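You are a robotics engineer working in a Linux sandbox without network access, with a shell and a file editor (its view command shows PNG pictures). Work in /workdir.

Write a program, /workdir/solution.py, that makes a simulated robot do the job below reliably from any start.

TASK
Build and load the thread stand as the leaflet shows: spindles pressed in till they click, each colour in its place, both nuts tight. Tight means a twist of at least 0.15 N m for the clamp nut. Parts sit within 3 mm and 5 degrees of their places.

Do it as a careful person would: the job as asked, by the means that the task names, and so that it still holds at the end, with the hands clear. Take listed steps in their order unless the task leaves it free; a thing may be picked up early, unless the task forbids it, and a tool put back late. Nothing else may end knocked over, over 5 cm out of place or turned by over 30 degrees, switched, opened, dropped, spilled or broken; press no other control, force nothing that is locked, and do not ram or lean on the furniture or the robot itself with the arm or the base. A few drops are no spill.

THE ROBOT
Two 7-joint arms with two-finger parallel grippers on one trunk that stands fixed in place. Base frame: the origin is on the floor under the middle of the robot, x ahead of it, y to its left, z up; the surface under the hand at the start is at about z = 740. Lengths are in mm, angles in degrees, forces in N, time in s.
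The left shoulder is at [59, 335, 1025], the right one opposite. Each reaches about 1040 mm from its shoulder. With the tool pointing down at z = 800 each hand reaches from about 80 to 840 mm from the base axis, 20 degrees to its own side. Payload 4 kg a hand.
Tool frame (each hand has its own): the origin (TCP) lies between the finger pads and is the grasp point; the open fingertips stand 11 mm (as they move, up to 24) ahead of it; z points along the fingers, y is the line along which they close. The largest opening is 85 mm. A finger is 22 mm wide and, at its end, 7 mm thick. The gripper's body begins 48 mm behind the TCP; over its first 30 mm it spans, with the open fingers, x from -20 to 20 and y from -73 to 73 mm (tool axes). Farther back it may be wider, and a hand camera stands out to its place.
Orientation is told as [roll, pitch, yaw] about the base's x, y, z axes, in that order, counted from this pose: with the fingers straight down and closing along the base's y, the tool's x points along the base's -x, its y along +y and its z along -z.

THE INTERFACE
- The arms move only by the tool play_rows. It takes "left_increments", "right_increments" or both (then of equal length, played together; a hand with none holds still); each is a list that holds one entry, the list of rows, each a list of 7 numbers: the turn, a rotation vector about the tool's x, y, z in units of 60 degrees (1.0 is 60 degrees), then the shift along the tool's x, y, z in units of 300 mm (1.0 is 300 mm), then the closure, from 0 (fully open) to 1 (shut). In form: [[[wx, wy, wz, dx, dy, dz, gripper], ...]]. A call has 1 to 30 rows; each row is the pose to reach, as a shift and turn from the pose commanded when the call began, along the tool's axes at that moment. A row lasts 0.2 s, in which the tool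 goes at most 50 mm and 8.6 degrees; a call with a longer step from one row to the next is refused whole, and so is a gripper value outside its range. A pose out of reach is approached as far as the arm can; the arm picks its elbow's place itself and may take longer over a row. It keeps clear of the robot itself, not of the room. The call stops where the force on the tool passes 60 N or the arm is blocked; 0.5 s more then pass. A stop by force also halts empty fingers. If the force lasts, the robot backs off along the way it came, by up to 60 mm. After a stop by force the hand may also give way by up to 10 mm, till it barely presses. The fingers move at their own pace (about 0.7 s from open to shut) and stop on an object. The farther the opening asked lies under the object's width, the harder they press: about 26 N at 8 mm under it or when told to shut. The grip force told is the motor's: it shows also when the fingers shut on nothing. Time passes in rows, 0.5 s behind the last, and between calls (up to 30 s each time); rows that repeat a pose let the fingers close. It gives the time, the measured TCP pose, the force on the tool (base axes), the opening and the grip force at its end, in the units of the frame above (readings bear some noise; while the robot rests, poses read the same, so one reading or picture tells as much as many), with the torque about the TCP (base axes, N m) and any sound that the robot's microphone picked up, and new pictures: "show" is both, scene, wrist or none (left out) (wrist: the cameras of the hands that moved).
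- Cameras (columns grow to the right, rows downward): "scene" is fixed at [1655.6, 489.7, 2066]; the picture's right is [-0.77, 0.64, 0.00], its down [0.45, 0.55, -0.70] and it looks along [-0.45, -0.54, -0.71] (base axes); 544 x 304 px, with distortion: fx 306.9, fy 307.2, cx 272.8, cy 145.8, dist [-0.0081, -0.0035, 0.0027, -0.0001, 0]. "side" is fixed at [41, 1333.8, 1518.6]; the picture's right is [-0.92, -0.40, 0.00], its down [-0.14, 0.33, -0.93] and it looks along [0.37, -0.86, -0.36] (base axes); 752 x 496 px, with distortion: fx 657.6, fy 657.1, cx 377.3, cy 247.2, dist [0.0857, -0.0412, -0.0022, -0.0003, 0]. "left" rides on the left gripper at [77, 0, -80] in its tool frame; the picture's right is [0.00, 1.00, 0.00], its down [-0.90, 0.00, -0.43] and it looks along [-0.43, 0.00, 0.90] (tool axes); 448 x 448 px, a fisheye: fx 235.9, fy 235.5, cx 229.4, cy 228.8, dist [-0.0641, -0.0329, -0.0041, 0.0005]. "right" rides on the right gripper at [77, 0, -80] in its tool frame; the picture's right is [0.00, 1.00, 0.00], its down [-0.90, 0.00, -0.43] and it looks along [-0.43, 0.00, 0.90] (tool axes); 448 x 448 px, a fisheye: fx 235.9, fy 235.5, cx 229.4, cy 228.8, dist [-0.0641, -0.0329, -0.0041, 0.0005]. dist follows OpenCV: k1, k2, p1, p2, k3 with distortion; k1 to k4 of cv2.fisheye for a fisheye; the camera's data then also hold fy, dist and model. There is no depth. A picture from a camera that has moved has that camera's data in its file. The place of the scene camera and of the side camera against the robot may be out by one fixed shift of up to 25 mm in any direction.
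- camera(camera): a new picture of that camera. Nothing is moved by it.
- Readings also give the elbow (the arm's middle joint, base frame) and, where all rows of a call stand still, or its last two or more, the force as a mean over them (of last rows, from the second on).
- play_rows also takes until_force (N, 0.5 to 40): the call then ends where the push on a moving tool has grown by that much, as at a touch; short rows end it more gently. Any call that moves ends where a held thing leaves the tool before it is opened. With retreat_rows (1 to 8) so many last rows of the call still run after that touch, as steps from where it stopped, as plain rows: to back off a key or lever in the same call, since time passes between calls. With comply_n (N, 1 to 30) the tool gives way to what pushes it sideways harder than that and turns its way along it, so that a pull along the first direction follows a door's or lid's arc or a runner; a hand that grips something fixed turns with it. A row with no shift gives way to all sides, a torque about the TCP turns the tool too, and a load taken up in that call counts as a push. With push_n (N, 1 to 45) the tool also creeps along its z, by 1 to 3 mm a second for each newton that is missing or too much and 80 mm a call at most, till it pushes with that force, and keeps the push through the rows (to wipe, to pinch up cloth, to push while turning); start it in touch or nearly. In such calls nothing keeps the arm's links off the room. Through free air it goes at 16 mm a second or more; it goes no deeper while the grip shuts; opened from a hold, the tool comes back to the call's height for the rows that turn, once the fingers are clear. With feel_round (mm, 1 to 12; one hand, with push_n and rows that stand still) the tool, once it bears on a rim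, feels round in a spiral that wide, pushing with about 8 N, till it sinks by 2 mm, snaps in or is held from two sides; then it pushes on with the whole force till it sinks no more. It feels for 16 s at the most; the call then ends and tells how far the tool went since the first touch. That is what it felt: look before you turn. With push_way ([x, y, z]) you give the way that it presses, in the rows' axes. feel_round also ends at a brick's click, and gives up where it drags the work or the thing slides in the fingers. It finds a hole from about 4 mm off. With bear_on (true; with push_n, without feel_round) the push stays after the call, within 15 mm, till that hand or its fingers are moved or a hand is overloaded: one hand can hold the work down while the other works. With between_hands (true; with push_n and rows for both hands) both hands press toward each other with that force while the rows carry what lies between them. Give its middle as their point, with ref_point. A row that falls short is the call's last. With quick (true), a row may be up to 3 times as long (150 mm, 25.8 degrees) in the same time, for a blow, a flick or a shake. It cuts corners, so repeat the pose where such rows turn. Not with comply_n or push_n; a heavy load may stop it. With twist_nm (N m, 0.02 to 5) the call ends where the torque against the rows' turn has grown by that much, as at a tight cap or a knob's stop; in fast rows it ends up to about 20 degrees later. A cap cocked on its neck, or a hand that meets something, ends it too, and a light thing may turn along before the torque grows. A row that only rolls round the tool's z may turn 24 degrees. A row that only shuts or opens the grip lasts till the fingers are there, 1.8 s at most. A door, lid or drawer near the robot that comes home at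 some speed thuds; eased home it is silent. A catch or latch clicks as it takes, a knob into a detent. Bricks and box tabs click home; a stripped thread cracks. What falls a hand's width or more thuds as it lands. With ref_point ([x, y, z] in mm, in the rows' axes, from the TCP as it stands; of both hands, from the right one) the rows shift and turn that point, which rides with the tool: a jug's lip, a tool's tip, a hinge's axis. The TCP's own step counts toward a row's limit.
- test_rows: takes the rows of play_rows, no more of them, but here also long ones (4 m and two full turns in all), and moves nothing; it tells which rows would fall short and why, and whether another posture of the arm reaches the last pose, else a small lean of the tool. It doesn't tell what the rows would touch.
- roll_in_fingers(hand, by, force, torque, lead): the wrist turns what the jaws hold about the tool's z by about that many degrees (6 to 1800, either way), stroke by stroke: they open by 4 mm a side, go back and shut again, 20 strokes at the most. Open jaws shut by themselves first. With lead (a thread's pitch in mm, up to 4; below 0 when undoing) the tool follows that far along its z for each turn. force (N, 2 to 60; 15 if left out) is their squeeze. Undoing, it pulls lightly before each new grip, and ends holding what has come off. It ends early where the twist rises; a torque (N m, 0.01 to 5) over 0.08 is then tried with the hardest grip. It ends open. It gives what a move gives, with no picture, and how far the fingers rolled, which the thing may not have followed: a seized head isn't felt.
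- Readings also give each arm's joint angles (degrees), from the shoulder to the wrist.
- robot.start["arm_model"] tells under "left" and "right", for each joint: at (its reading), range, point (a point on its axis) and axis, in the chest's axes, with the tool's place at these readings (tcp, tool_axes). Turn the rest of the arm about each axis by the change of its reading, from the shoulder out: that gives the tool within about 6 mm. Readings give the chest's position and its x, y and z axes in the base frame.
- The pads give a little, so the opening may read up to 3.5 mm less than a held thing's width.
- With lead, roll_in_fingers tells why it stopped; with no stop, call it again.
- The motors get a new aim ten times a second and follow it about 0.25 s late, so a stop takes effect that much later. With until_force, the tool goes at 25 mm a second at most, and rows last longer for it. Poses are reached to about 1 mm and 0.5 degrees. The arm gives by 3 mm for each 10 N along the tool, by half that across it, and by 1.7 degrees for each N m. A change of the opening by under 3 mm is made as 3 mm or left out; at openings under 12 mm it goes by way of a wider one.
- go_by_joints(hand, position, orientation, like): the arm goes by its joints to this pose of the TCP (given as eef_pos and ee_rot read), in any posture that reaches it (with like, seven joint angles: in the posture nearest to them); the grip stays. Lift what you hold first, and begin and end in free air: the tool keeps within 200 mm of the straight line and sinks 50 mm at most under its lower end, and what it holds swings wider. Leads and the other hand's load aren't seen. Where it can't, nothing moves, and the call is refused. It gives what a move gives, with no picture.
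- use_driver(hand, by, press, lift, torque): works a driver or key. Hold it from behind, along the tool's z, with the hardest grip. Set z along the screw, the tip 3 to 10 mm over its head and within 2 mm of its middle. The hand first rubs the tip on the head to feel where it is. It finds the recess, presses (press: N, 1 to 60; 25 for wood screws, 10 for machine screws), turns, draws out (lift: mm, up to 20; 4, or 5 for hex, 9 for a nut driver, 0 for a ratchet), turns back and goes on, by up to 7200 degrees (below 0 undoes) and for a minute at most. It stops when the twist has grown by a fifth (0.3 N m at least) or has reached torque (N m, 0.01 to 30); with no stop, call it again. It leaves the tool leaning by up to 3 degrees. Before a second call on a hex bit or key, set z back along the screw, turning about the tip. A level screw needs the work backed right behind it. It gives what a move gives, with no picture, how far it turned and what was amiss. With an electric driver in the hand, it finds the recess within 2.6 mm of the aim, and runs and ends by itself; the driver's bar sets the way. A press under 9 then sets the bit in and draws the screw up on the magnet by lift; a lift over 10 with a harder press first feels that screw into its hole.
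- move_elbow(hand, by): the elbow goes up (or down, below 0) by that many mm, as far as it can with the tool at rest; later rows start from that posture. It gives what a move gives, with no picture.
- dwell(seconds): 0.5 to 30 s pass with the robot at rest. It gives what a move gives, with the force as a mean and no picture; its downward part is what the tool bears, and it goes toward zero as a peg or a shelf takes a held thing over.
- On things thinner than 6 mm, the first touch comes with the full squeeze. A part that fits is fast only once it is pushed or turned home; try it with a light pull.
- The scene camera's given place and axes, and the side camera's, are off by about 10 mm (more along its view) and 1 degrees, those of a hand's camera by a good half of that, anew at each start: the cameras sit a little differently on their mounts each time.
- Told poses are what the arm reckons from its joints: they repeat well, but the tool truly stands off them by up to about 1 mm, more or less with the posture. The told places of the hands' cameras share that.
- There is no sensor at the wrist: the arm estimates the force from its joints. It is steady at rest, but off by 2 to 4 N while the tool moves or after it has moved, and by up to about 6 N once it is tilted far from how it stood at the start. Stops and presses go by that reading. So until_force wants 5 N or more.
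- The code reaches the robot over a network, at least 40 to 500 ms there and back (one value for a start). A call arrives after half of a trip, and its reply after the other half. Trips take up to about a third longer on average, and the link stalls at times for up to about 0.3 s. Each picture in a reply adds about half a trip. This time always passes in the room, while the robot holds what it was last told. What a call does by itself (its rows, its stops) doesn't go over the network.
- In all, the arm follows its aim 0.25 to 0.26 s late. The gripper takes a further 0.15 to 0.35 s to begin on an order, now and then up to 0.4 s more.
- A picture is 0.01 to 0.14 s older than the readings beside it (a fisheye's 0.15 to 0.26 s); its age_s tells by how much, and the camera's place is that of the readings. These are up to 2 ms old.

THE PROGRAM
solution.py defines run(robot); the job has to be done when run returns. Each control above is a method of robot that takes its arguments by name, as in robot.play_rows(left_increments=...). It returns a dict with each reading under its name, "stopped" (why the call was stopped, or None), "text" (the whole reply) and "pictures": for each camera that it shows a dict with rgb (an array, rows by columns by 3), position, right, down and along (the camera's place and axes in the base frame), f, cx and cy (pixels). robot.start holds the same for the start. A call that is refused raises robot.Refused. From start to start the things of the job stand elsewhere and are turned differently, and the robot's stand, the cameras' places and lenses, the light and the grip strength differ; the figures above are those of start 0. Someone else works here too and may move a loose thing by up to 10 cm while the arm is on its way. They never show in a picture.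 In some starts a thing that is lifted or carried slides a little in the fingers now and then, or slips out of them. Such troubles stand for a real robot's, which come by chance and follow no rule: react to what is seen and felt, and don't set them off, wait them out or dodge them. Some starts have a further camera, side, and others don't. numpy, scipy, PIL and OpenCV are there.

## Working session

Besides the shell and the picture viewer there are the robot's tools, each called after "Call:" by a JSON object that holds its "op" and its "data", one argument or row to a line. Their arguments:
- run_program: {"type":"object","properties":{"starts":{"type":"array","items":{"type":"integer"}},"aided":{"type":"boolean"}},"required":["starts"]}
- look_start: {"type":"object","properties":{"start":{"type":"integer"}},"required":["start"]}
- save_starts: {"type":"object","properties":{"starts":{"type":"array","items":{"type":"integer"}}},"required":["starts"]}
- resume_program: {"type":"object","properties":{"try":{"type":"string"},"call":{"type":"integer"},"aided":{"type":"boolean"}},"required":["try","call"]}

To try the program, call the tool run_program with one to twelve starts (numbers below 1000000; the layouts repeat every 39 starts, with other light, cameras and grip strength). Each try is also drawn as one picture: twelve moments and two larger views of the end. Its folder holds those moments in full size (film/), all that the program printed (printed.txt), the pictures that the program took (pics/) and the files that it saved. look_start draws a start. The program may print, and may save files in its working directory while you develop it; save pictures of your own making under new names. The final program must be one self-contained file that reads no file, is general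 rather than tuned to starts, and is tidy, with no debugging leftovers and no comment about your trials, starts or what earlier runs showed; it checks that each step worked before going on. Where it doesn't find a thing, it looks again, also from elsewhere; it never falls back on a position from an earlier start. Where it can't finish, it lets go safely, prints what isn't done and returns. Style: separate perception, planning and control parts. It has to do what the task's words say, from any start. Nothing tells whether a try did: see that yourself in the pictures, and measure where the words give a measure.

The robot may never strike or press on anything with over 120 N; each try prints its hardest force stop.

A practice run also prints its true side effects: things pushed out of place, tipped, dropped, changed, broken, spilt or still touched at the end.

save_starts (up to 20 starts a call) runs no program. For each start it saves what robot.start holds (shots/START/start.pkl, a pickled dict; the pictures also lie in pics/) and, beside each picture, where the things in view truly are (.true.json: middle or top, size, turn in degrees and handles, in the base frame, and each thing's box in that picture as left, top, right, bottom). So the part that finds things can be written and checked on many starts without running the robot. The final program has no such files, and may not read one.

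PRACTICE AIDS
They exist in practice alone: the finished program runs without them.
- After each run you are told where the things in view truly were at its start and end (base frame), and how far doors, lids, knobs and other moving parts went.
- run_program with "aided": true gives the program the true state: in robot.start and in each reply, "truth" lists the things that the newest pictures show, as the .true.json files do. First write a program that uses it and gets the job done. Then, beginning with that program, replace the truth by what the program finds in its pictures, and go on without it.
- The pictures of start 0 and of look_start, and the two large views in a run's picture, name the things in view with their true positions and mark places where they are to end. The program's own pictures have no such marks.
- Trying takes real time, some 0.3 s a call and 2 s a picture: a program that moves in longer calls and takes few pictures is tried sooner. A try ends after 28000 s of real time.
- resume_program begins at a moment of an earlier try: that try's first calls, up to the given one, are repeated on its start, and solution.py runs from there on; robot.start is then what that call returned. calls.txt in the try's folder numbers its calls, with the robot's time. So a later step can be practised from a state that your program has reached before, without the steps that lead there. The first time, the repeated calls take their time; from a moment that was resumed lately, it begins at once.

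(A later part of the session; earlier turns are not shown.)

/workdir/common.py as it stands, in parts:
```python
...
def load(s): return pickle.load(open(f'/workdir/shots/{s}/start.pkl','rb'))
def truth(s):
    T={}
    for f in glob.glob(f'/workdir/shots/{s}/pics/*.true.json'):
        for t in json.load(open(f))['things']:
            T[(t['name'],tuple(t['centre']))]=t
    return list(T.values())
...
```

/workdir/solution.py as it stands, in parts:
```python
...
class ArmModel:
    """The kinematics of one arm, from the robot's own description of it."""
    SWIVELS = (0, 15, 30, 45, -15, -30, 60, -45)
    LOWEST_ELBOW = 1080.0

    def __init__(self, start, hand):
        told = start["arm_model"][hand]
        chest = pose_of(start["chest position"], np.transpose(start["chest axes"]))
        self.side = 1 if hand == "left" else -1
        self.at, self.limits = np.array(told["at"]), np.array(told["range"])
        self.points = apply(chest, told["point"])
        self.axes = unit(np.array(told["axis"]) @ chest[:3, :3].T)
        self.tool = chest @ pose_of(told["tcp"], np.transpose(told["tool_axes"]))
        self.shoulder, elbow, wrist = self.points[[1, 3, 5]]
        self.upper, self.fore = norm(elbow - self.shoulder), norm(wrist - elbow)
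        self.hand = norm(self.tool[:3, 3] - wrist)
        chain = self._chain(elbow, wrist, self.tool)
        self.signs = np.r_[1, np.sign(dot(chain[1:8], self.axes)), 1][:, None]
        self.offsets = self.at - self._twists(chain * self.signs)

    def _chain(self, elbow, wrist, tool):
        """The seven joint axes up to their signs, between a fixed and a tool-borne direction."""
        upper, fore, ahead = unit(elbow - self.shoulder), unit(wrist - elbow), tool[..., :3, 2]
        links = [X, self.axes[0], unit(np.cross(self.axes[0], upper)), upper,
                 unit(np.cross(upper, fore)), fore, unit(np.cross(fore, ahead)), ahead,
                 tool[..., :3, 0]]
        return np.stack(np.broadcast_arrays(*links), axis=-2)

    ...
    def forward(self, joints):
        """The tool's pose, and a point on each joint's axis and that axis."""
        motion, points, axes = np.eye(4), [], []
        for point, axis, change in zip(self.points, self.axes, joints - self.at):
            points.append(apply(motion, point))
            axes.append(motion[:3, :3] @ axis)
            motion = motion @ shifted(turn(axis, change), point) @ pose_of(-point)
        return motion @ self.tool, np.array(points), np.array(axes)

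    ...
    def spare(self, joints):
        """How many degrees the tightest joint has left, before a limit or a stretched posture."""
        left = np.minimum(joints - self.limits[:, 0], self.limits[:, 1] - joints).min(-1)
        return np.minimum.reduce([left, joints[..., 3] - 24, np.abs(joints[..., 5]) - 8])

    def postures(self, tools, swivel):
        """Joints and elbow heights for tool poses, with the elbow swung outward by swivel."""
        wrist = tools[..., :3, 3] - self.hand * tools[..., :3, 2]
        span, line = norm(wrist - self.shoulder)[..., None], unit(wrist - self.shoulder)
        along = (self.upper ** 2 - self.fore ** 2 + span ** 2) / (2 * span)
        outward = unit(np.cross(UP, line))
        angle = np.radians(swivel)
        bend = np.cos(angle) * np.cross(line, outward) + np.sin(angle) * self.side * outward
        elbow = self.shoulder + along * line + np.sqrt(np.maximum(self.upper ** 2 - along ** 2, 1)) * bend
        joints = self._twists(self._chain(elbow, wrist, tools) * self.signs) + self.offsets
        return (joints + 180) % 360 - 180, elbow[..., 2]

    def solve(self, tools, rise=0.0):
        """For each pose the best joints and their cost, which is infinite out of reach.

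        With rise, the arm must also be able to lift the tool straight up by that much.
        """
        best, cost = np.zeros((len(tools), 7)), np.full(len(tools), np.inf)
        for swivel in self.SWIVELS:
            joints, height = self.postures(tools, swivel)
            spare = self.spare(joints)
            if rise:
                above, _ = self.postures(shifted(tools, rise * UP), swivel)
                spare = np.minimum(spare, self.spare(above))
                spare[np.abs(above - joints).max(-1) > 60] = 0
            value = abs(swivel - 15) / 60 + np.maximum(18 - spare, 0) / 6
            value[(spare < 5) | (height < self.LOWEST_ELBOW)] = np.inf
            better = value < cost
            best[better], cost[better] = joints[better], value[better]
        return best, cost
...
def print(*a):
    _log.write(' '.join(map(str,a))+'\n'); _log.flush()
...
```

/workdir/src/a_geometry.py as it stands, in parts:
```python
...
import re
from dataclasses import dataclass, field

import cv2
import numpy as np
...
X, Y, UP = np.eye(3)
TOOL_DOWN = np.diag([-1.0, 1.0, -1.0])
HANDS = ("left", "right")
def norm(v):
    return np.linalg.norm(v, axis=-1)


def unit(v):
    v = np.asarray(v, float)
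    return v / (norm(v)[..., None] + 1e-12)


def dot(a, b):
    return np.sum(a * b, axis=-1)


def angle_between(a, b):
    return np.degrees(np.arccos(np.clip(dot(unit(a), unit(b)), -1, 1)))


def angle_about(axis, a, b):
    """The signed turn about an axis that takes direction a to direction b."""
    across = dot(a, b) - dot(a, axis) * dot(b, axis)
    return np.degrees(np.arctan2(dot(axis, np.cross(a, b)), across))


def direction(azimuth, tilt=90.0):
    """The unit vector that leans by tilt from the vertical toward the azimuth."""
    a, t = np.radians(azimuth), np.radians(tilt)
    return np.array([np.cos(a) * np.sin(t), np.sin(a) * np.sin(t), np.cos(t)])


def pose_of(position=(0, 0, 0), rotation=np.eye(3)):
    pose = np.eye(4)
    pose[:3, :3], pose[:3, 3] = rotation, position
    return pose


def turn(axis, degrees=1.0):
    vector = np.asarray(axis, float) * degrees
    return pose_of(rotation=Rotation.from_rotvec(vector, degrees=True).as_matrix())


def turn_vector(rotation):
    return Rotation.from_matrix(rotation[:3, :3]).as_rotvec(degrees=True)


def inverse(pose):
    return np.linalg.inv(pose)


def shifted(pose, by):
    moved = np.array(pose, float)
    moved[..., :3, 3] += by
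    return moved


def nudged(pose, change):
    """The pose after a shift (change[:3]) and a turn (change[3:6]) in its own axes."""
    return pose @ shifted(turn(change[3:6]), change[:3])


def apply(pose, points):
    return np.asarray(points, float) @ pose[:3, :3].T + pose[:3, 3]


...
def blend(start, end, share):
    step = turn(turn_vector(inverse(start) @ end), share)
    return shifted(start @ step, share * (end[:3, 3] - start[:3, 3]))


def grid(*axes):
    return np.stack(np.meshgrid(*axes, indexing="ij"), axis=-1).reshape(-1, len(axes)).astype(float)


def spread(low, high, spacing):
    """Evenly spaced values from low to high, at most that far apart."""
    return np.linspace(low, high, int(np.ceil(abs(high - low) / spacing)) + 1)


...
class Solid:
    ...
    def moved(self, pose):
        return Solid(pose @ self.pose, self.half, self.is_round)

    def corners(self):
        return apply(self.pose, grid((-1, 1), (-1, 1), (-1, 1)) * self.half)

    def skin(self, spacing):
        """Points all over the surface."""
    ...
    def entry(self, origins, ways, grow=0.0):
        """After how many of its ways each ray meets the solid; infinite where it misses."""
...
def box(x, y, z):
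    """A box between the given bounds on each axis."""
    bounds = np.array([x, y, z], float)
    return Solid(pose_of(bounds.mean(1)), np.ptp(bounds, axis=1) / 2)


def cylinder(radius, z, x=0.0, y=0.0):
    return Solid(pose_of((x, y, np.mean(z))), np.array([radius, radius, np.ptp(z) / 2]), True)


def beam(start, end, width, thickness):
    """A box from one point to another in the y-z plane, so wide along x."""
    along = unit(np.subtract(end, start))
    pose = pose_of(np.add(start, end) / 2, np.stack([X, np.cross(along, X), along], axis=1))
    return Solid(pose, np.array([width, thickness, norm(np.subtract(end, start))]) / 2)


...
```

View /workdir/v/a.png

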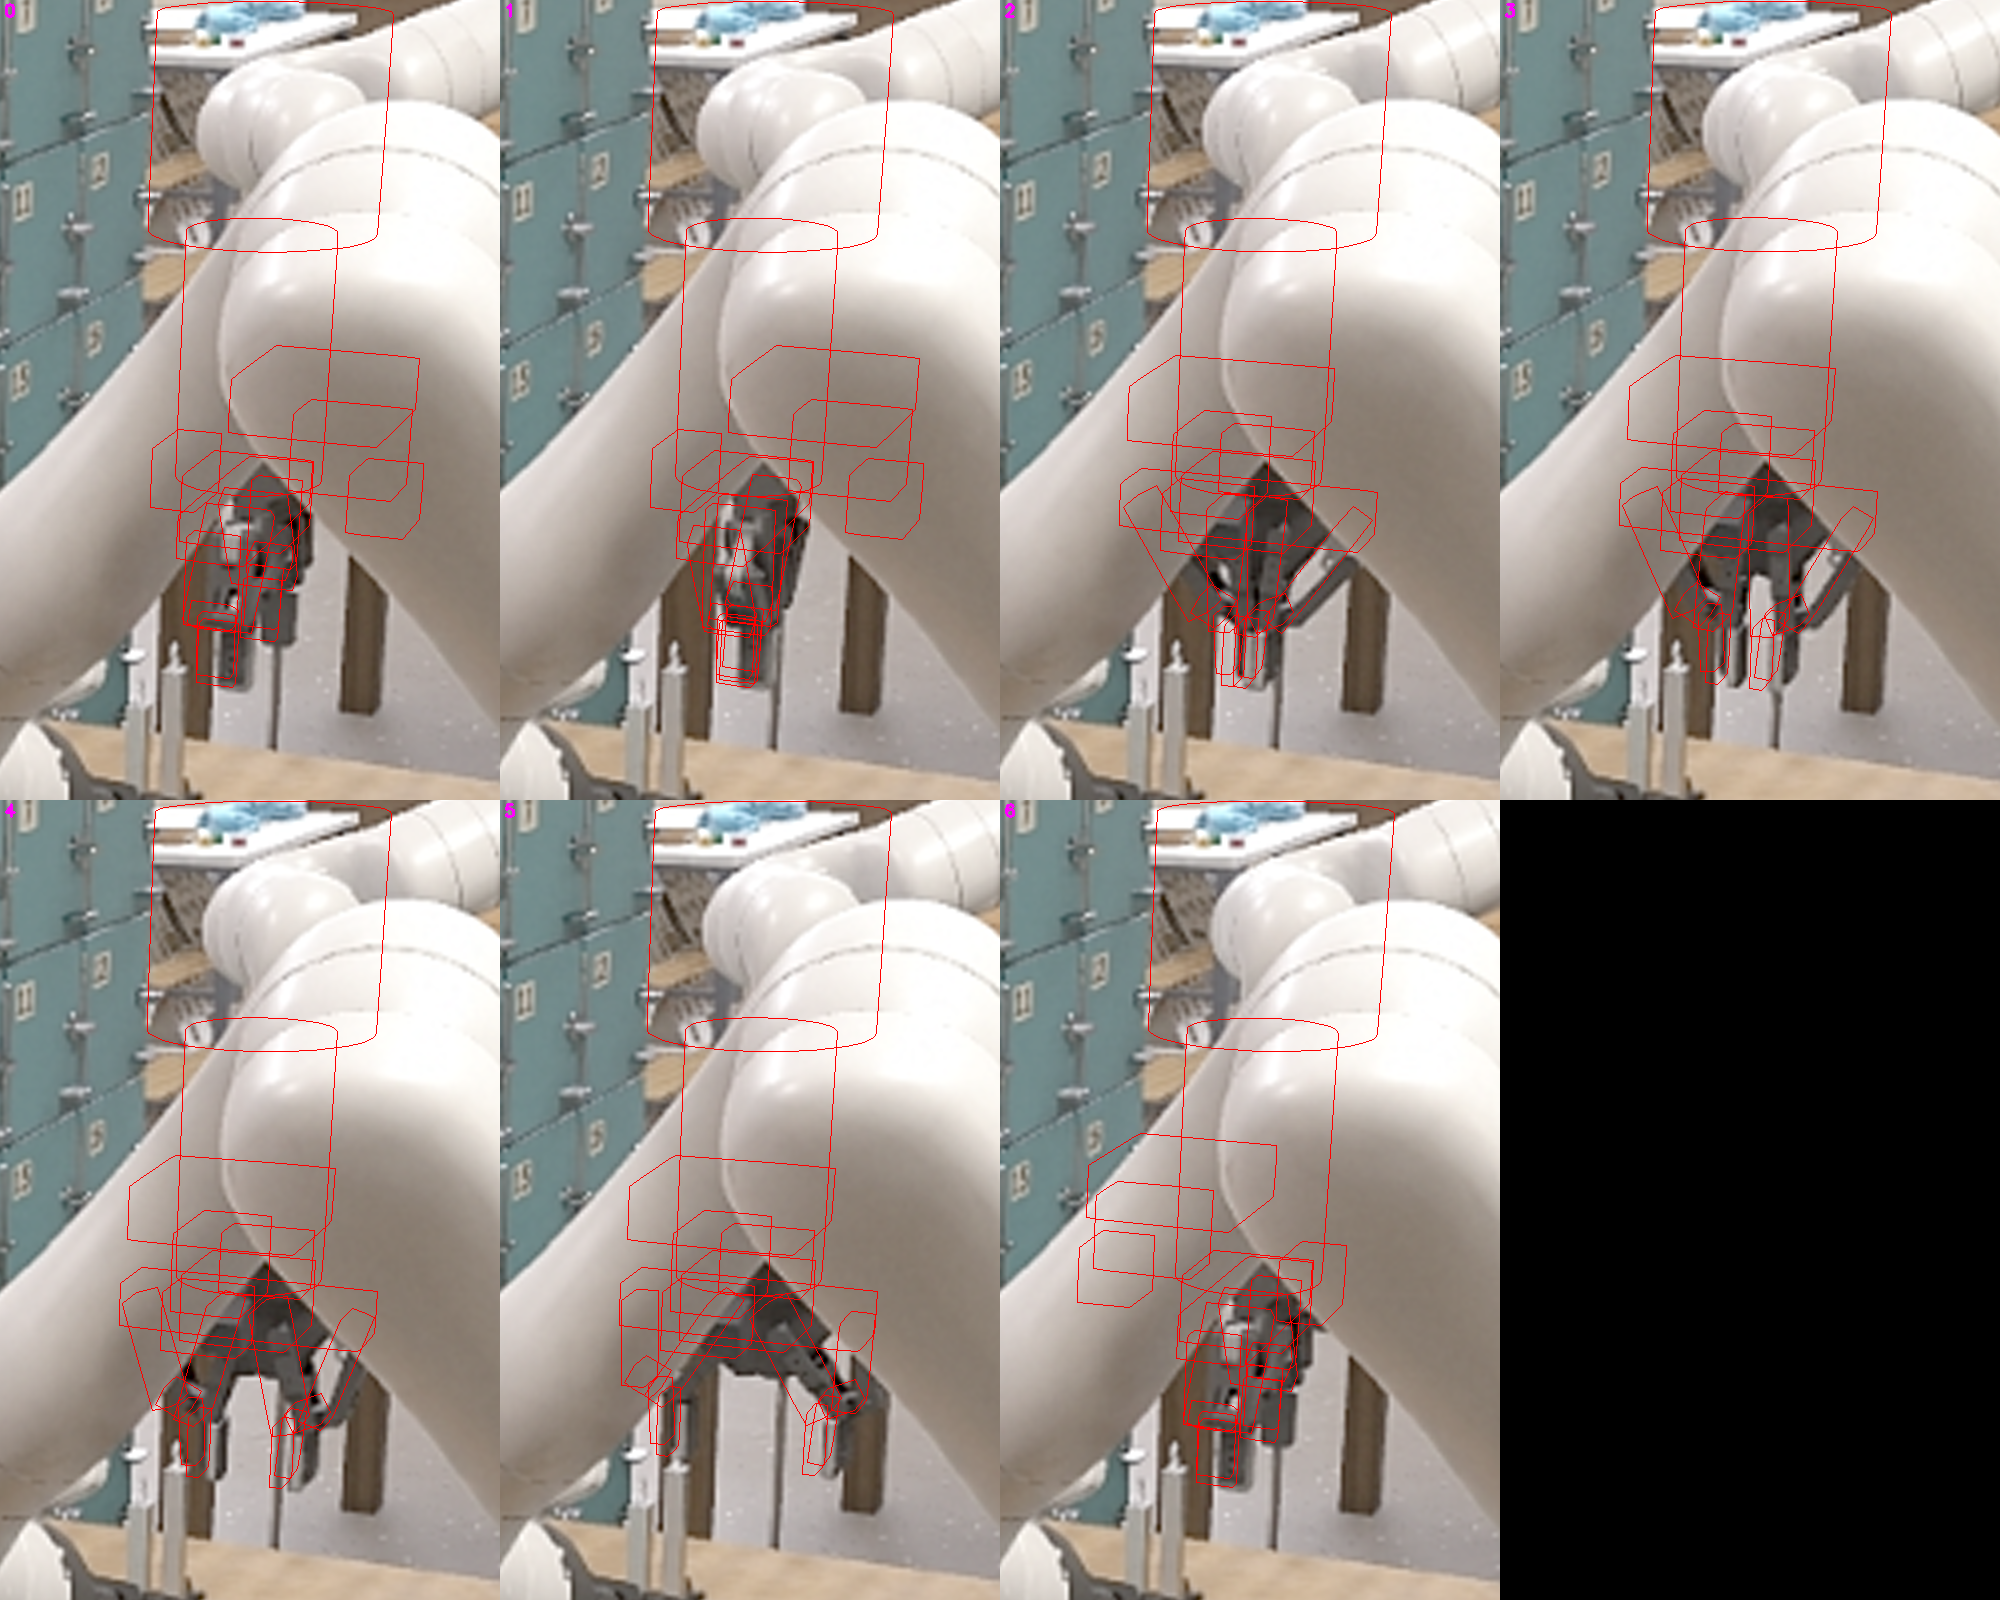

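```bash
cd /workdir; python3 - <<'EOF'
s=open('src/a_geometry.py').read()
s=s.replace('''    vector = np.asarray(axis, float) * degrees
    return pose_of(rotation=Rotation.from_rotvec(vector, degrees=True).as_matrix())
''','''    return pose_of(rotation=cv2.Rodrigues(np.radians(axis) * degrees)[0])
''')
s=s.replace('from dataclasses import dataclass, field\n','from dataclasses import dataclass, field\nfrom functools import lru_cache\n')
open('src/a_geometry.py','w').write(s)
EOF
cat > src/b_hand.py <<'EOF'


# ======================================================================================
# The hand and the kit
# ======================================================================================

FULL_GAP = 85.0
PAD_WIDTH, PAD_LENGTH = 22.0, 37.5
LENS_IN_TOOL = np.array([77.0, 0.0, -80.0])
PALM = box((-20, 20), (-32, 32), (-110, -48))
HAND_BODY = [PALM, box((-20, 20), (-73, 73), (-98, -72)), cylinder(43, (-250, -92)),
             box((66, 99), (-22, 22), (-118, -84)), box((30, 90), (-20, 20), (-150, -105)),
             box((-52, -25), (-25, 25), (-123, -87)), box((0, 86), (-48, 48), (-174, -143)),
             cylinder(62, (-370, -250))]


def fingertip(gap):
    """How far the fingertips stand ahead of the TCP at an opening."""
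    return np.sqrt(57.15 ** 2 - (gap / 2 - 4.9) ** 2) - 32.6


def both_sides(solids):
    return solids + [solid.moved(turn(UP, 180)) for solid in solids]


def finger_ends(gap):
    y, tip = gap / 2, fingertip(gap)
    return both_sides([box((-PAD_WIDTH / 2, PAD_WIDTH / 2), (y, y + 7.5), (tip - PAD_LENGTH, tip)),
                       beam((0, y + 7, tip - 7), (0, y + 10, tip - 44), 18, 9)])


def finger_links(gap):
    y, tip = gap / 2, fingertip(gap)
    return both_sides([beam((0, y + 10, tip - 42), (0, y + 26, tip - 50), 24, 13),
                       beam((0, y + 23, tip - 43), (0, 67, -86), 28, 14),
                       beam((0, y + 8, tip - 37), (0, 13, -88), 39, 13)])


def skin_of(solids, spacing):
    return np.vstack([solid.skin(spacing) for solid in solids])


@lru_cache(maxsize=None)
def hand_shape(gap, coarse=False):
    """Points on the hand, in groups with the room that each wants beside it and under it."""
    wide = 5 if coarse else 1
    return ((skin_of(finger_ends(gap), 4.5 * wide), 2.5, 1.8),
            (skin_of(finger_links(gap), 9 * wide), 5.0, 3.0),
            (skin_of(HAND_BODY[:-1], 16 * wide), 10.0, 7.0),
            (skin_of(HAND_BODY[-1:], 28 * wide), 20.0, 15.0))
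EOF
cat > src/d_motion.py <<'EOF'


# ======================================================================================
# Planning
# ======================================================================================

class Terrain:
    """The height of everything on the table as seen from above, in cells of a millimetre."""
    CORNER, CELLS = np.array([100, -800]), (1100, 1600)
    SKY = 2000.0

    def __init__(self, solids=(), under=None):
        self.heights = np.zeros(self.CELLS, np.float32) if under is None else under.heights.copy()
        self._widened = {0: self.heights}
        for solid in solids:
            cells = self._cells(solid.corners())
            (x0, y0), (x1, y1) = cells.min(0), cells.max(0) + 1
            starts = grid(np.arange(x0, x1) + self.CORNER[0], np.arange(y0, y1) + self.CORNER[1], [self.SKY])
            window = self.heights[x0:x1, y0:y1]
            np.maximum(window, self.SKY - solid.entry(starts, -UP).reshape(window.shape), out=window)

    def _cells(self, points):
        return np.clip((points[..., :2] - self.CORNER + 0.5).astype(int), 0, np.subtract(self.CELLS, 1))

    def height(self, points, reach=0):
        """The greatest height within reach of each point."""
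        reach = int(round(reach))
        if reach not in self._widened:
            shape = cv2.MORPH_ELLIPSE if reach < 7 else cv2.MORPH_RECT
            self._widened[reach] = cv2.dilate(self.heights, cv2.getStructuringElement(shape, (2 * reach + 1,) * 2))
        cells = self._cells(points)
        return self._widened[reach][cells[..., 0], cells[..., 1]]

    def room(self, poses, shape, care=1.0):
        """How far a shape could still sink from each pose, with its margins scaled by care."""
        room = np.full(len(poses), np.inf)
        for points, beside, under in shape:
            placed = points @ poses[:, :3, :3].transpose(0, 2, 1) + poses[:, None, :3, 3]
            gaps = placed[..., 2] - self.height(placed, care * beside)
            room = np.minimum(room, gaps.min(1) - care * under)
        return room


class ArmModel:
    """The kinematics of one arm, from the robot's own description of it."""
    SWIVELS = (0, 15, 30, 45, -15, -30)
    LOWEST_ELBOW = 1080.0

    def __init__(self, start, hand):
        told = start["arm_model"][hand]
        chest = pose_of(start["chest position"], np.transpose(start["chest axes"]))
        self.side = 1 if hand == "left" else -1
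        self.at, self.limits = np.array(told["at"]), np.array(told["range"])
        self.points = apply(chest, told["point"])
        self.axes = unit(np.array(told["axis"]) @ chest[:3, :3].T)
        self.tool = chest @ pose_of(told["tcp"], np.transpose(told["tool_axes"]))
        self.shoulder, elbow, wrist = self.points[[1, 3, 5]]
        self.upper, self.fore = norm(elbow - self.shoulder), norm(wrist - elbow)
        self.hand = norm(self.tool[:3, 3] - wrist)
        chain = self._chain(elbow, wrist, self.tool)
        self.signs = np.r_[1, np.sign(dot(chain[1:8], self.axes)), 1][:, None]
        self.offsets = self.at - self._twists(chain * self.signs)

    def _chain(self, elbow, wrist, tool):
        """The seven joint axes up to their signs, between a fixed and a tool-borne direction."""
        upper, fore, ahead = unit(elbow - self.shoulder), unit(wrist - elbow), tool[..., :3, 2]
        links = [X, self.axes[0], unit(np.cross(self.axes[0], upper)), upper,
                 unit(np.cross(upper, fore)), fore, unit(np.cross(fore, ahead)), ahead,
                 tool[..., :3, 0]]
        return np.stack(np.broadcast_arrays(*links), axis=-2)

    @staticmethod
    def _twists(chain):
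        return angle_about(chain[..., 1:8, :], chain[..., :7, :], chain[..., 2:, :])

    def forward(self, joints):
        """The tool's pose, and a point on each joint's axis and that axis."""
        motion, points, axes = np.eye(4), [], []
        for point, axis, change in zip(self.points, self.axes, joints - self.at):
            points.append(apply(motion, point))
            axes.append(motion[:3, :3] @ axis)
            motion = motion @ turn_about(point, axis, change)
        return motion @ self.tool, np.array(points), np.array(axes)

    def settle(self, joints, tool, steps=3):
        """The joints nearest to the given ones that put the tool at a pose, as the robot finds them."""
        for _ in range(steps):
            now, points, axes = self.forward(joints)
            jacobian = np.vstack([np.cross(axes, now[:3, 3] - points).T / 1000, axes.T])
            miss = np.r_[(tool - now)[:3, 3] / 1000, np.radians(turn_vector(tool @ inverse(now)))]
            joints = joints + np.degrees(np.linalg.pinv(jacobian) @ miss)
        return joints

    def spare(self, joints):
        """How many degrees the tightest joint has left, before a limit or a stretched posture."""
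        left = np.minimum(joints - self.limits[:, 0], self.limits[:, 1] - joints).min(-1)
        return np.minimum.reduce([left, joints[..., 3] - 16, np.abs(joints[..., 5]) - 8])

    def can_follow(self, joints, poses):
        """Whether the arm gets through the poses within its limits and with its elbow high."""
        for pose in poses:
            before, joints = joints, self.settle(joints, pose, steps=2)
            if (self.spare(joints) < min(3, self.spare(before) - 1) or np.abs(joints - before).max() > 40
                    or self.forward(joints)[1][3, 2] < self.LOWEST_ELBOW):
                return False
        return True

    def postures(self, tools, swivel):
        """Joints and elbow heights for tool poses, with the elbow swung outward by swivel."""
        wrist = tools[..., :3, 3] - self.hand * tools[..., :3, 2]
        span, line = norm(wrist - self.shoulder)[..., None], unit(wrist - self.shoulder)
        along = (self.upper ** 2 - self.fore ** 2 + span ** 2) / (2 * span)
        outward = unit(np.cross(UP, line))
        angle = np.radians(swivel)
        bend = np.cos(angle) * np.cross(line, outward) + np.sin(angle) * self.side * outward
        elbow = self.shoulder + along * line + np.sqrt(np.maximum(self.upper ** 2 - along ** 2, 1)) * bend
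        joints = self._twists(self._chain(elbow, wrist, tools) * self.signs) + self.offsets
        return (joints + 180) % 360 - 180, elbow[..., 2]

    def solve(self, tools, rise=0.0, swivels=SWIVELS):
        """For each pose the best joints and their cost, which is infinite out of reach.

        With rise, the arm must also be able to lift the tool straight up by that much.
        """
        best, cost = np.zeros((len(tools), 7)), np.full(len(tools), np.inf)
        for swivel in swivels:
            joints, height = self.postures(tools, swivel)
            spare = self.spare(joints)
            if np.any(rise):
                above, _ = self.postures(shifted(tools, np.multiply.outer(rise, UP)), swivel)
                spare = np.minimum(spare, self.spare(above))
                spare[np.abs(above - joints).max(-1) > 60] = 0
            value = abs(swivel - 7) / 40 + np.maximum(24 - spare, 0) / 8
            value[(spare < 5) | (height < self.LOWEST_ELBOW + 40)] = np.inf
            better = value < cost
            best[better], cost[better] = joints[better], value[better]
        return best, cost


def in_steps(poses, shift=40.0, angle=7.5, roll=20.0):
    """The poses that follow the first, thinned out or filled in to steps of at most these sizes."""
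    def size(start, end):
        rotation = turn_vector(inverse(start) @ end)
        is_roll = norm(rotation[:2]) < 0.02 and norm((end - start)[:3, 3]) < 3
        return max(norm((end - start)[:3, 3]) / shift, norm(rotation) / (roll if is_roll else angle))

    steps = []
    for start, end in zip(poses, poses[1:]):
        count = max(1, int(np.ceil(size(start, end) - 1e-6)))
        steps += [blend(start, end, (i + 1) / count) for i in range(count)]
    return steps


def way_over(poses, shape, terrain):
    """The poses raised so that the shape clears the terrain, with a lift before and a descent after."""
    poses = np.array(poses)
    heights = poses[:, 2, 3]
    needed = heights - terrain.room(poses, shape, care=2.0)
    if norm(poses[-1, :2, 3] - poses[0, :2, 3]) < 12 and angle_between(poses[0, :3, :3].T, poses[-1, :3, :3].T).max() < 6:
        needed = heights - terrain.room(poses, shape, care=0.5)
    needed = np.maximum(ndimage.maximum_filter1d(needed, 3), heights)
    level = np.minimum(np.maximum.accumulate(needed), np.maximum.accumulate(needed[::-1])[::-1])
    raised = shifted(poses, np.outer(level - heights, UP))
    return [poses[0]] * bool(level[0] > heights[0]) + list(raised) + [poses[-1]] * bool(level[-1] > heights[-1])


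def route(model, joints, start, goal, shape, terrain, then=()):
    """Steps that take the tool over the terrain to the goal, or None if this posture leads nowhere.

    The arm must be able to go on from there through the poses in then.
    """
    joints = model.settle(joints, start)
    ends, costs = zip(*(model.solve(goal[None], swivels=[swivel]) for swivel in model.SWIVELS))
    ends, costs = np.vstack(ends), np.concatenate(costs)
    costs += np.abs(ends - joints).max(1) / 60
    for end in ends[np.argsort(costs)[:min(3, np.isfinite(costs).sum())]]:
        end = model.settle(end, goal)
        count = max(np.abs(end - joints).max() / 2, norm((goal - start)[:3, 3]) / 8, 2)
        shares = spread(0, 1, 1 / count)
        curved = np.array([model.forward(joints + share * (end - joints))[0] for share in shares])
        curved[0], curved[-1] = start, goal
        straight = curved.copy()
        straight[:, :3, 3] = start[:3, 3] + np.outer(shares, (goal - start)[:3, 3])
        for poses in (straight, curved):
            steps = in_steps(thinned(way_over(poses, shape, terrain)))
            if model.can_follow(joints, steps + in_steps([goal, *then])):
                return steps
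    return None


def thinned(poses):
    """As few of the poses as still keep to their path."""
    kept, passed = [poses[0]], []
    for pose, following in zip(poses[1:], poses[2:]):
        passed.append(pose)
        line = (following - kept[-1])[:3, 3]
        aside = norm(np.cross(np.array(passed)[:, :3, 3] - kept[-1][:3, 3], unit(line))).max()
        if norm(line) > 40 or aside > 1.5 or norm(turn_vector(inverse(kept[-1]) @ following)) > 7.5:
            kept.append(pose)
            passed = []
    return kept + [poses[-1]]


def viewpoint(model, joints, target, distance, terrain, sight=-UP, yaws=range(0, 360, 15)):
    """A tool pose that puts the camera at a distance from the target, looking along sight if it can."""
    outward = unit((target - model.shoulder) * (1, 1, 0))
    tools, costs = [], []
    for lean, extra, yaw in grid((0, 0.2, 0.4, 0.7), (0, 50, 100), yaws):
        ahead = unit(unit(sight) + lean * outward)
        tilt = turn(unit(np.cross(-UP, ahead)), angle_between(-UP, ahead))
        rotation = (tilt @ turn(UP, yaw))[:3, :3] @ TOOL_DOWN
        tools.append(pose_of(target - (distance + extra) * ahead - rotation @ LENS_IN_TOOL, rotation))
        costs.append(4 * lean + extra / 40)
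    tools = np.array(tools)
    ends, effort = model.solve(tools)
    costs = costs + effort + np.abs(ends - joints).max(1) / 60
    for index in np.argsort(costs)[:np.isfinite(costs).sum()]:
        if terrain.room(tools[[index]], hand_shape(FULL_GAP), care=2.0)[0] > 5:
            return tools[index]
    return None
EOF
cat > src/f_arm.py <<'EOF'


# ======================================================================================
# Control
# ======================================================================================

class Setback(Exception):
    """A step did not go as planned; the job looks again and goes on from what it finds."""


class Arm:
    """One arm of the robot: its readings, its commanded pose and its elementary moves."""
    ROWS = 30

    def __init__(self, robot, hand):
        self.robot, self.hand = robot, hand
        self.model = ArmModel(robot.start, hand)
        self.reply = robot.start
        self.pose = self.measured
        self.opening = FULL_GAP

    def reading(self, name):
        return np.array(self.reply[f"{self.hand}_{name}"], float)

    @property
    def measured(self):
        rotation = Rotation.from_euler("xyz", self.reading("ee_rot"), degrees=True).as_matrix()
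        return pose_of(self.reading("eef_pos"), rotation @ TOOL_DOWN)

    @property
    def joints(self):
        return self.reading("joint angles")

    @property
    def gap(self):
        return float(self.reading("finger_gap"))

    def _row(self, pose):
        step = inverse(self.pose) @ pose
        closure = np.clip(1 - self.opening / FULL_GAP, 0, 1)
        return np.r_[turn_vector(step) / 60, step[:3, 3] / 300, closure].tolist()

    def play(self, steps, **options):
        """Goes through the steps. Returns whether it came to their end."""
        while steps:
            part, steps = steps[:self.ROWS], steps[self.ROWS:]
            rows = [self._row(pose) for pose in part]
            self.reply = self.robot.play_rows(**{f"{self.hand}_increments": [rows]}, **options)
            if self.reply["stopped"] or "push_n" in options or "out of reach" in self.reply["text"]:
                self.pose = self.measured
                return False
            in_free_air = not options and norm(self.reading("wrist_force")) < 5
            self.pose = blend(part[-1], self.measured, 0.3 * in_free_air)
        return True

    def move(self, *poses, pace=40.0, rest=0, **options):
        """Goes straight from pose to pose, at most pace mm in a row, and rests for some rows."""
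        return self.play(in_steps([self.pose, *poses], pace) + [poses[-1]] * rest, **options)

    def set_gap(self, opening):
        if opening != self.opening:
            self.opening = opening
            self.play([self.pose])

    def travel(self, goal, shape, terrain, then=()):
        """Goes over the terrain to the goal and comes to rest there."""
        steps = route(self.model, self.joints, self.pose, goal, shape, terrain, then)
        if steps is None:
            steps = self._change_posture(goal, shape, terrain, then)
        if not self.play(steps + [goal] * 2):
            raise Setback(f"the {self.hand} hand did not get there: {self.reply['stopped'] or 'out of reach'}")

    def _change_posture(self, goal, shape, terrain, then):
        """Swings the elbow, in free air, to where the way to the goal is open. Returns that way."""
        free = shifted(self.pose, max(0.0, 25 - terrain.room(self.pose[None], shape, care=2.0)[0]) * UP)
        for swivel in self.model.SWIVELS:
            joints, cost = self.model.solve(free[None], swivels=[swivel])
            if not np.isfinite(cost[0]) or np.abs(joints[0] - self.joints).max() > 120:
                continue
            if route(self.model, joints[0], free, goal, shape, terrain, then) and self.move(free):
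                self._go_by_joints(free, self.model.settle(joints[0], free))
                steps = route(self.model, self.joints, self.pose, goal, shape, terrain, then)
                if steps:
                    return steps
        raise Setback(f"the {self.hand} arm finds no way there")

    def _go_by_joints(self, pose, like):
        angles = Rotation.from_matrix(pose[:3, :3] @ TOOL_DOWN).as_euler("xyz", degrees=True)
        try:
            self.reply = self.robot.go_by_joints(hand=self.hand, position=pose[:3, 3].tolist(),
                                                 orientation=angles.tolist(), like=like.tolist())
        except self.robot.Refused:
            return
        self.pose = self.measured
EOF
python3 - <<'EOF'
s=open('/workdir/src/a_geometry.py').read()
s=s.replace('''def turn_vector(rotation):''','''def turn_about(point, axis, degrees):
    pose = turn(axis, degrees)
    return shifted(pose, point - pose[:3, :3] @ point)


def turn_vector(rotation):''')
open('/workdir/src/a_geometry.py','w').write(s)
EOF
cat > src/e8.py <<'EOF'
import pickle,time
_log=open('log.txt','w')
def log(*a):
    _log.write(' '.join(map(str,a))+'\n'); _log.flush()
def run(robot):
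    T=robot.start['truth']; t0=time.time()
    bar=[t for t in T if 'bar' in t['name']]; C=np.array(bar[0]['centre'])+[153,0,4]
    S=pose_of(C)
    lea=beam((0,0,-30),(0,230,270),440,6).moved(pose_of((125,205,0))@turn(UP,-90))
    terrain=Terrain([s.moved(S) for s in [box((-245,500),(-700,700),(-60,60)),box((40,90),(-335,-205),(0,155)),lea]])
    arms={h:Arm(robot,h) for h in HANDS}; shape=hand_shape(FULL_GAP); shots=[]
    def park(a):
        a.travel(pose_of((330,480*a.model.side,1100),(turn(UP,90*a.model.side))[:3,:3]@TOOL_DOWN),shape,terrain)
    def look(a,tag,target,dist,sight=-UP,yaws=range(0,360,15)):
        g=viewpoint(a.model,a.joints,C+target,dist,terrain,sight,yaws)
        if g is None: log(tag,'no view'); return
        try: a.travel(g,shape,terrain)
        except Setback as e: log(tag,e); return
        o=robot.camera(camera=a.hand)
        shots.append(dict(tag=tag,hand=a.hand,pic=o['pictures'][a.hand],truth=o.get('truth'),tool=a.measured,gap=a.gap))
        log(tag,a.hand,a.reply['time'],round(time.time()-t0),g[:3,3].round(),(a.measured-g)[:3,3].round(1),a.joints.round(),a.reply['stopped'])
    park(arms['left'])
    for h in ('right','left'):
        a=arms[h]; s=a.model.side; out=unit((C-a.model.shoulder)*(1,1,0)); side=np.cross(UP,out)*s
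        look(a,'cal0',(0,0,0),280,yaws=s*np.array([0,15,30]))
        look(a,'cal1',(0,0,0),210,-UP+0.7*out,yaws=s*np.array([45,60,75]))
        look(a,'cal2',(0,0,0),220,-UP+0.45*side,yaws=s*np.array([105,120,135]))
        look(a,'cal3',(0,0,0),220,-UP-0.3*side,yaws=s*np.array([165,180,195]))
        for k,(x,y) in enumerate([(130,200),(130,400),(-20,460),(-170,400),(-20,300),(-170,180)]):
            look(a,'sur%d'%k,(x,s*y,-18),310,yaws=s*np.arange(60,200,15))
        if h=='right': park(a)
    pickle.dump(dict(C=C,shots=shots,start=robot.start),open('data.pkl','wb'))
EOF
cat src/a_geometry.py src/b_hand.py src/d_motion.py src/f_arm.py src/e8.py > solution.py
mkdir -p tmp; cat > mock0.py <<'EOF'
import sys,os,time
from common import *
os.chdir('/workdir/tmp'); sys.path.insert(0,'/workdir')
import solution as S
class Robot:
    class Refused(Exception): pass
    def __init__(s,n):
        s.start=load(n); s.start['truth']=truth(n); s.o={k:v for k,v in s.start.items() if k!='pictures'}
        s.m={h:S.ArmModel(s.start,h) for h in S.HANDS}; s.q={h:np.array(s.o[h+'_joint angles']) for h in S.HANDS}; s.T={h:s.m[h].forward(s.q[h])[0] for h in S.HANDS}; s.o['time']=0; s.gbj=0
    def out(s,h):
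        T=s.T[h]; s.o[h+'_eef_pos']=T[:3,3]; s.o[h+'_ee_rot']=S.Rotation.from_matrix(T[:3,:3]@S.TOOL_DOWN).as_euler('xyz',degrees=True); s.o[h+'_joint angles']=s.q[h]; s.o['text']=''; return dict(s.o)
    def play_rows(s,**kw):
        h='left' if 'left_increments' in kw else 'right'; T0=s.T[h]; rows=kw[h+'_increments'][0]; assert 1<=len(rows)<=30
        for r in rows:
            T=S.nudged(T0,np.r_[np.array(r[3:6])*300,np.array(r[:3])*60]); d=S.inverse(s.T[h])@T; v=S.turn_vector(d)
            assert S.norm(d[:3,3])<=50 and (S.norm(v)<=8.6 or S.norm(v[:2])<0.1),(d,v)
            s.T[h]=T; s.q[h]=s.m[h].settle(s.q[h],T); s.o['time']+=0.2
        s.o['time']+=0.7; return s.out(h)
    def go_by_joints(s,hand,position,orientation,like):
        s.q[hand]=np.array(like); s.T[hand]=s.m[hand].forward(s.q[hand])[0]; s.gbj+=1; return s.out(hand)
    def camera(s,camera): return {'pictures':{camera:None}}
for n in map(int,sys.argv[1:]):
    r=Robot(n); t=time.time(); S.run(r); print(n,r.o['time'],r.gbj,time.time()-t)
EOF
python3 mock0.py 0 23 31 37 5; cat tmp/log.txt | cut -c1-170 | head -70
```

```text
0 86.7000000000006 1 1.9007935523986816
23 58.000000000000234 0 1.111818552017212
31 71.30000000000037 1 1.510716199874878
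37 84.30000000000057 2 2.1707699298858643
5 70.60000000000038 1 1.6891005039215088
cal0 right 6.400000000000002 0 [582. -65. 970.] [-0.5  0.3 -0.1] [  4.  52. -59.  59.  43.  88. 129.] None
cal1 right 9.3 0 [ 443. -189.  969.] [-0.3  0.2 -0.1] [-58.  15. -80. 132.  32.  13.  88.] None
cal2 right 12.79999999999999 0 [453. -86. 920.] [-0.3  0.1 -0. ] [ 29.  35. -28.  92.  40.  72.   2.] None
cal3 right 16.29999999999998 1 [ 452. -120.  910.] [-0.2  0.1 -0. ] [ -3.  33. -31.  97.  -1.  57.  -8.] None
sur0 right 18.599999999999973 1 [ 561. -285.  982.] [-0.1  0.1 -0.1] [ -9.  31. -23.  79.  12.  72.  -0.] None
sur1 right 20.699999999999967 1 [ 561. -445.  982.] [-0.1  0.  -0.1] [-22.  32. -15.  77.   8.  73.  -8.] None
sur2 right 22.79999999999996 1 [ 411. -505.  982.] [-0.  0. -0.] [-38.  16. -14. 101.   4.  64.   7.] None
sur3 right 25.699999999999953 1 [ 281. -519.  982.] [-0.  0. -0.] [-59.   3. -18. 117.   1.  61.  85.] None
sur4 right 27.999999999999947 1 [ 465. -439.  982.] [-0.  0. -0.] [-37.  22. -31.  95.  12.  66.  79.] None
sur5 right 30.09999999999994 1 [ 335. -322.  982.] [-0.  0. -0.] [-37.   1. -39. 118.   1.  61.  88.] None
cal0 left 36.29999999999999 1 [572. -27. 970.] [-0.5  0.3 -0.1] [ 21.  53. -43.  47.  33.  89. 100.] None
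cal1 left 52.50000000000019 1 [503.  40. 879.] [0. 0. 0.] [  51.   29.   30.  122.  -99.   22. -161.] None
cal2 left 67.00000000000037 2 [412. -54. 899.] [ 0. -0.  0.] [ 67.  41.  11.  80.  17.  68. -21.] None
cal3 left 71.70000000000043 2 [459. -53. 923.] [ 0. -0.  0.] [ 39.  40.   9.  74. -23.  71. -39.] None
sur0 left 74.00000000000045 2 [561. 115. 982.] [0. 0. 0.] [ 32.  35.  17.  70. -10.  76. -31.] None
sur1 left 76.10000000000048 2 [561. 315. 982.] [-0.  0. -0.] [13. 29. 19. 80. -9. 72. -9.] None
sur2 left 78.2000000000005 2 [408. 395. 982.] [-0.  0.  0.] [  5.  10.  18. 108.  -4.  62.  15.] None
sur3 left 82.50000000000055 2 [335. 412. 982.] [-0.  0.  0.] [ -4.   1.  13. 118.  -0.  61. 107.] None
sur4 left 84.60000000000058 2 [485. 312. 982.] [ 0.  0. -0.] [ 7. 19.  6. 95. -2. 66. 90.] None
sur5 left 86.7000000000006 2 [374. 182. 982.] [-0. -0.  0.] [ 20.  10.  -6. 108.   1.  62.  94.] None
cal0 right 6.200000000000002 0 [ 694. -129.  980.] [ 0.5 -0.2  0.2] [ -4.  57. -66.  52.  55.  83. 137.] None
cal1 right 9.100000000000001 0 [ 634. -197.  895.] [ 0.3 -0.1  0. ] [-24.  42. -52. 108.  83.  25.  52.] None
cal2 right 12.399999999999991 0 [ 613. -130.  924.] [ 0.3 -0.1  0. ] [ 15.  52. -39.  62.  52.  88.  21.] None
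cal3 right 15.89999999999998 0 [ 595. -173.  906.] [ 0.2 -0.   0. ] [-14.  51. -46.  71.  18.  70. -10.] None
sur0 right 18.199999999999974 1 [ 675. -355.  964.] [ 0.1 -0.1 -0. ] [-24.  44. -44.  69.  33.  67.  11.] None
sur1 right 20.29999999999997 1 [ 676. -543.  967.] [ 0. -0. -0.] [-38.  49. -44.  59.  34.  72.  31.] None
sur2 right 22.199999999999964 1 [ 581. -629.  982.] [-0. -0. -0.] [-47.  50. -47.  53.  34.  88.  57.] None
sur3 right 24.299999999999958 1 [ 431. -569.  982.] [ 0.  0. -0.] [-68.  31. -55.  91.  27.  72.  53.] None
sur4 right 26.399999999999952 1 [ 568. -454.  982.] [ 0. -0. -0.] [-38.  39. -46.  74.  28.  78.  23.] None
sur5 right 28.499999999999947 1 [ 431. -349.  982.] [ 0.  0. -0.] [-46.  22. -58. 103.  20.  66.  27.] None
cal0 left 35.299999999999976 1 [661. -30. 967.] [ 0.2  0.4 -0.4] [ 19.  45. -23.  62.  18.  55. 109.] None
cal1 left 37.199999999999996 1 [649. -14. 883.] [ 0.1  0.3 -0.3] [ 17.  42. -17.  91.  21.  14.  89.] None
cal2 left 40.30000000000003 1 [578. -70. 902.] [ 0.1  0.2 -0.2] [58. 49. 18. 64. 14. 61. 22.] None
cal3 left 45.200000000000095 1 [583. -48. 896.] [ 0.1  0.2 -0.1] [ 30.  47.   7.  67. -27.  60.   1.] None
sur0 left 47.50000000000012 1 [677. 138. 963.] [ 0.   0.1 -0.1] [ 23.  42.  13.  62. -11.  66.  19.] None
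sur1 left 49.60000000000014 1 [708. 285. 982.] [ 0.   0.1 -0. ] [  9.  53.  20.  35. -16.  93.   2.] None
sur2 left 51.700000000000166 1 [568. 384. 982.] [ 0.  0. -0.] [ 3. 30. 15. 78. -8. 73. 42.] None
sur3 left 53.80000000000019 1 [446. 352. 982.] [ 0.  0. -0.] [  3.  14.   8. 102.  -2.  64.  66.] None
sur4 left 55.90000000000021 1 [581. 239. 982.] [ 0.  0. -0.] [15. 33.  8. 74. -5. 74. 39.] None
sur5 left 58.000000000000234 1 [465. 139. 982.] [ 0.  0. -0.] [25. 22. -0. 91.  0. 67. 50.] None
cal0 right 18.99999999999997 0 [ 636. -121.  975.] [0.1 0.1 0.5] [-10.  55. -74.  68.  57.  80.  97.] None
cal1 right 21.099999999999966 0 [ 588. -154.  891.] [0.1 0.1 0.3] [-26.  46. -64. 114.  93.  34.  39.] None
cal2 right 24.399999999999956 1 [558. -83. 922.] [0.1 0.1 0.2] [ 16.  52. -49.  71.  57.  89.   8.] None
cal3 right 27.899999999999945 1 [ 549. -122.  908.] [0.  0.1 0.2] [-14.  51. -56.  77.  25.  69. -23.] None
sur0 right 30.19999999999994 1 [ 668. -304.  982.] [-0.   0.   0.1] [-15.  53. -52.  50.  39.  91.   8.] None
sur1 right 32.29999999999993 1 [ 661. -485.  982.] [-0.  0.  0.] [-30.  54. -50.  46.  38.  92.  12.] None
sur2 right 34.399999999999956 1 [ 511. -545.  982.] [-0.  0.  0.] [-56.  40. -57.  79.  33.  78.  14.] None
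sur3 right 36.299999999999976 1 [ 368. -504.  982.] [-0.  0.  0.] [-82.  26. -72. 106.  26.  68.  31.] None
sur4 right 38.800000000000004 1 [ 565. -439.  982.] [-0.  0.  0.] [-44.  47. -68.  75.  43.  85.  55.] None
sur5 right 41.30000000000003 1 [ 474. -312.  982.] [-0.  0.  0.] [-44.  44. -83.  96.  44.  81.  75.] None
cal0 left 47.90000000000011 1 [640.  -3. 972.] [-0.9 -0.4 -0.5] [ 16.  49. -33.  53.  26.  73. 107.] None
cal1 left 51.10000000000014 1 [598.  35. 883.] [-0.  0. -0.] [  2.  39. -36. 105.  70.  16.  46.] None
cal2 left 55.200000000000195 1 [516. -58. 902.] [-0. -0.  0.] [ 44.  52. -18.  59.  37.  82. -21.] None
cal3 left 58.500000000000234 1 [556. -50. 921.] [-0. -0.  0.] [ 20.  53. -24.  53.   2.  77. -51.] None
sur0 left 60.80000000000026 1 [658. 135. 982.] [ 0.  0. -0.] [ 11.  50. -21.  43.  16.  89. -25.] None
sur1 left 62.90000000000028 1 [661. 315. 982.] [ 0.  0. -0.] [ -6.  45. -18.  53.  13.  84. -23.] None
sur2 left 65.0000000000003 1 [511. 375. 982.] [-0.  0. -0.] [-20.  24. -21.  89.   9.  68. -18.] None
sur3 left 67.10000000000032 1 [361. 315. 982.] [-0.  0.  0.] [-20.   5. -24. 115.   2.  61. -20.] None
sur4 left 69.20000000000034 1 [511. 255. 982.] [-0.  0. -0.] [-10.  26. -30.  88.  14.  69.  -7.] None
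sur5 left 71.30000000000037 2 [381. 169. 982.] [-0. -0.  0.] [ -7.  15. -42. 106.  11.  63.   6.] None
cal0 right 6.200000000000002 0 [648.  41. 975.] [ 0.7 -0.3  0.6] [ 21.  53. -32.  43.  26.  78. 122.] None
cal1 right 9.6 1 [599. -16. 882.] [-0. -0. -0.] [  6.  40. -33. 103.  65.  15.  50.] None
cal2 right 13.699999999999987 1 [515.  77. 902.] [-0.  0.  0.] [ 48.  53. -13.  55.  33.  82. -19.] None
cal3 right 18.199999999999974 1 [557.  71. 922.] [-0.  0.  0.] [ 24.  54. -19.  48.  -1.  80. -50.] None
sur0 right 20.499999999999968 1 [ 658. -115.  982.] [-0. -0. -0.] [ 15.  51. -15.  41.  12.  90. -25.] None
sur1 right 22.599999999999962 1 [ 661. -295.  982.] [-0. -0. -0.] [ -2.  44. -13.  53.   9.  83. -23.] None
sur2 right 24.699999999999957 1 [ 511. -355.  982.] [-0. -0.  0.] [-14.  24. -15.  90.   6.  68. -18.] None
sur3 right 26.79999999999995 1 [ 361. -295.  982.] [-0. -0.  0.] [-11.   5. -19. 115.   2.  61. -23.] None
sur4 right 28.899999999999945 1 [ 511. -235.  982.] [-0. -0.  0.] [ -4.  26. -23.  88.  11.  69.  -6.] None
sur5 right 30.99999999999994 1 [ 381. -149.  982.] [-0.  0.  0.] [  1.  15. -35. 104.  10.  63.   5.] None
```

```bash
cd /workdir; sed -i 's/210,-UP+0.7\*out/210,-UP+0.25*out-0.55*side/; s/220,-UP-0.3\*side/190,-UP/' src/e8.py; sed -i 's/np.abs(joints\[..., 5\]) - 8\]/np.abs(joints[..., 5]) - 12]/' src/d_motion.py; cat src/a_geometry.py src/b_hand.py src/d_motion.py src/f_arm.py src/e8.py > solution.py; for i in 3 5 6 9 12 13 19 20 21 31 33 23; do python3 mock0.py $i; grep -c 'no ' tmp/log.txt; done 2>&1 | paste - -
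```

```text
3 68.30000000000035 0 1.2833421230316162	0
5 68.90000000000036 0 1.1912040710449219	0
6 61.00000000000027 0 1.1159696578979492	0
9 59.00000000000025 0 1.1846437454223633	0
12 61.20000000000027 0 1.1150996685028076	0
13 65.50000000000031 0 1.2039525508880615	0
19 71.90000000000039 0 1.362914800643921	0
20 64.9000000000003 0 1.2359025478363037	0
21 58.000000000000234 0 1.1483585834503174	0
31 71.80000000000038 0 1.310163974761963	0
33 58.800000000000246 0 1.106670618057251	0
23 58.000000000000234 0 1.1750855445861816	0
```

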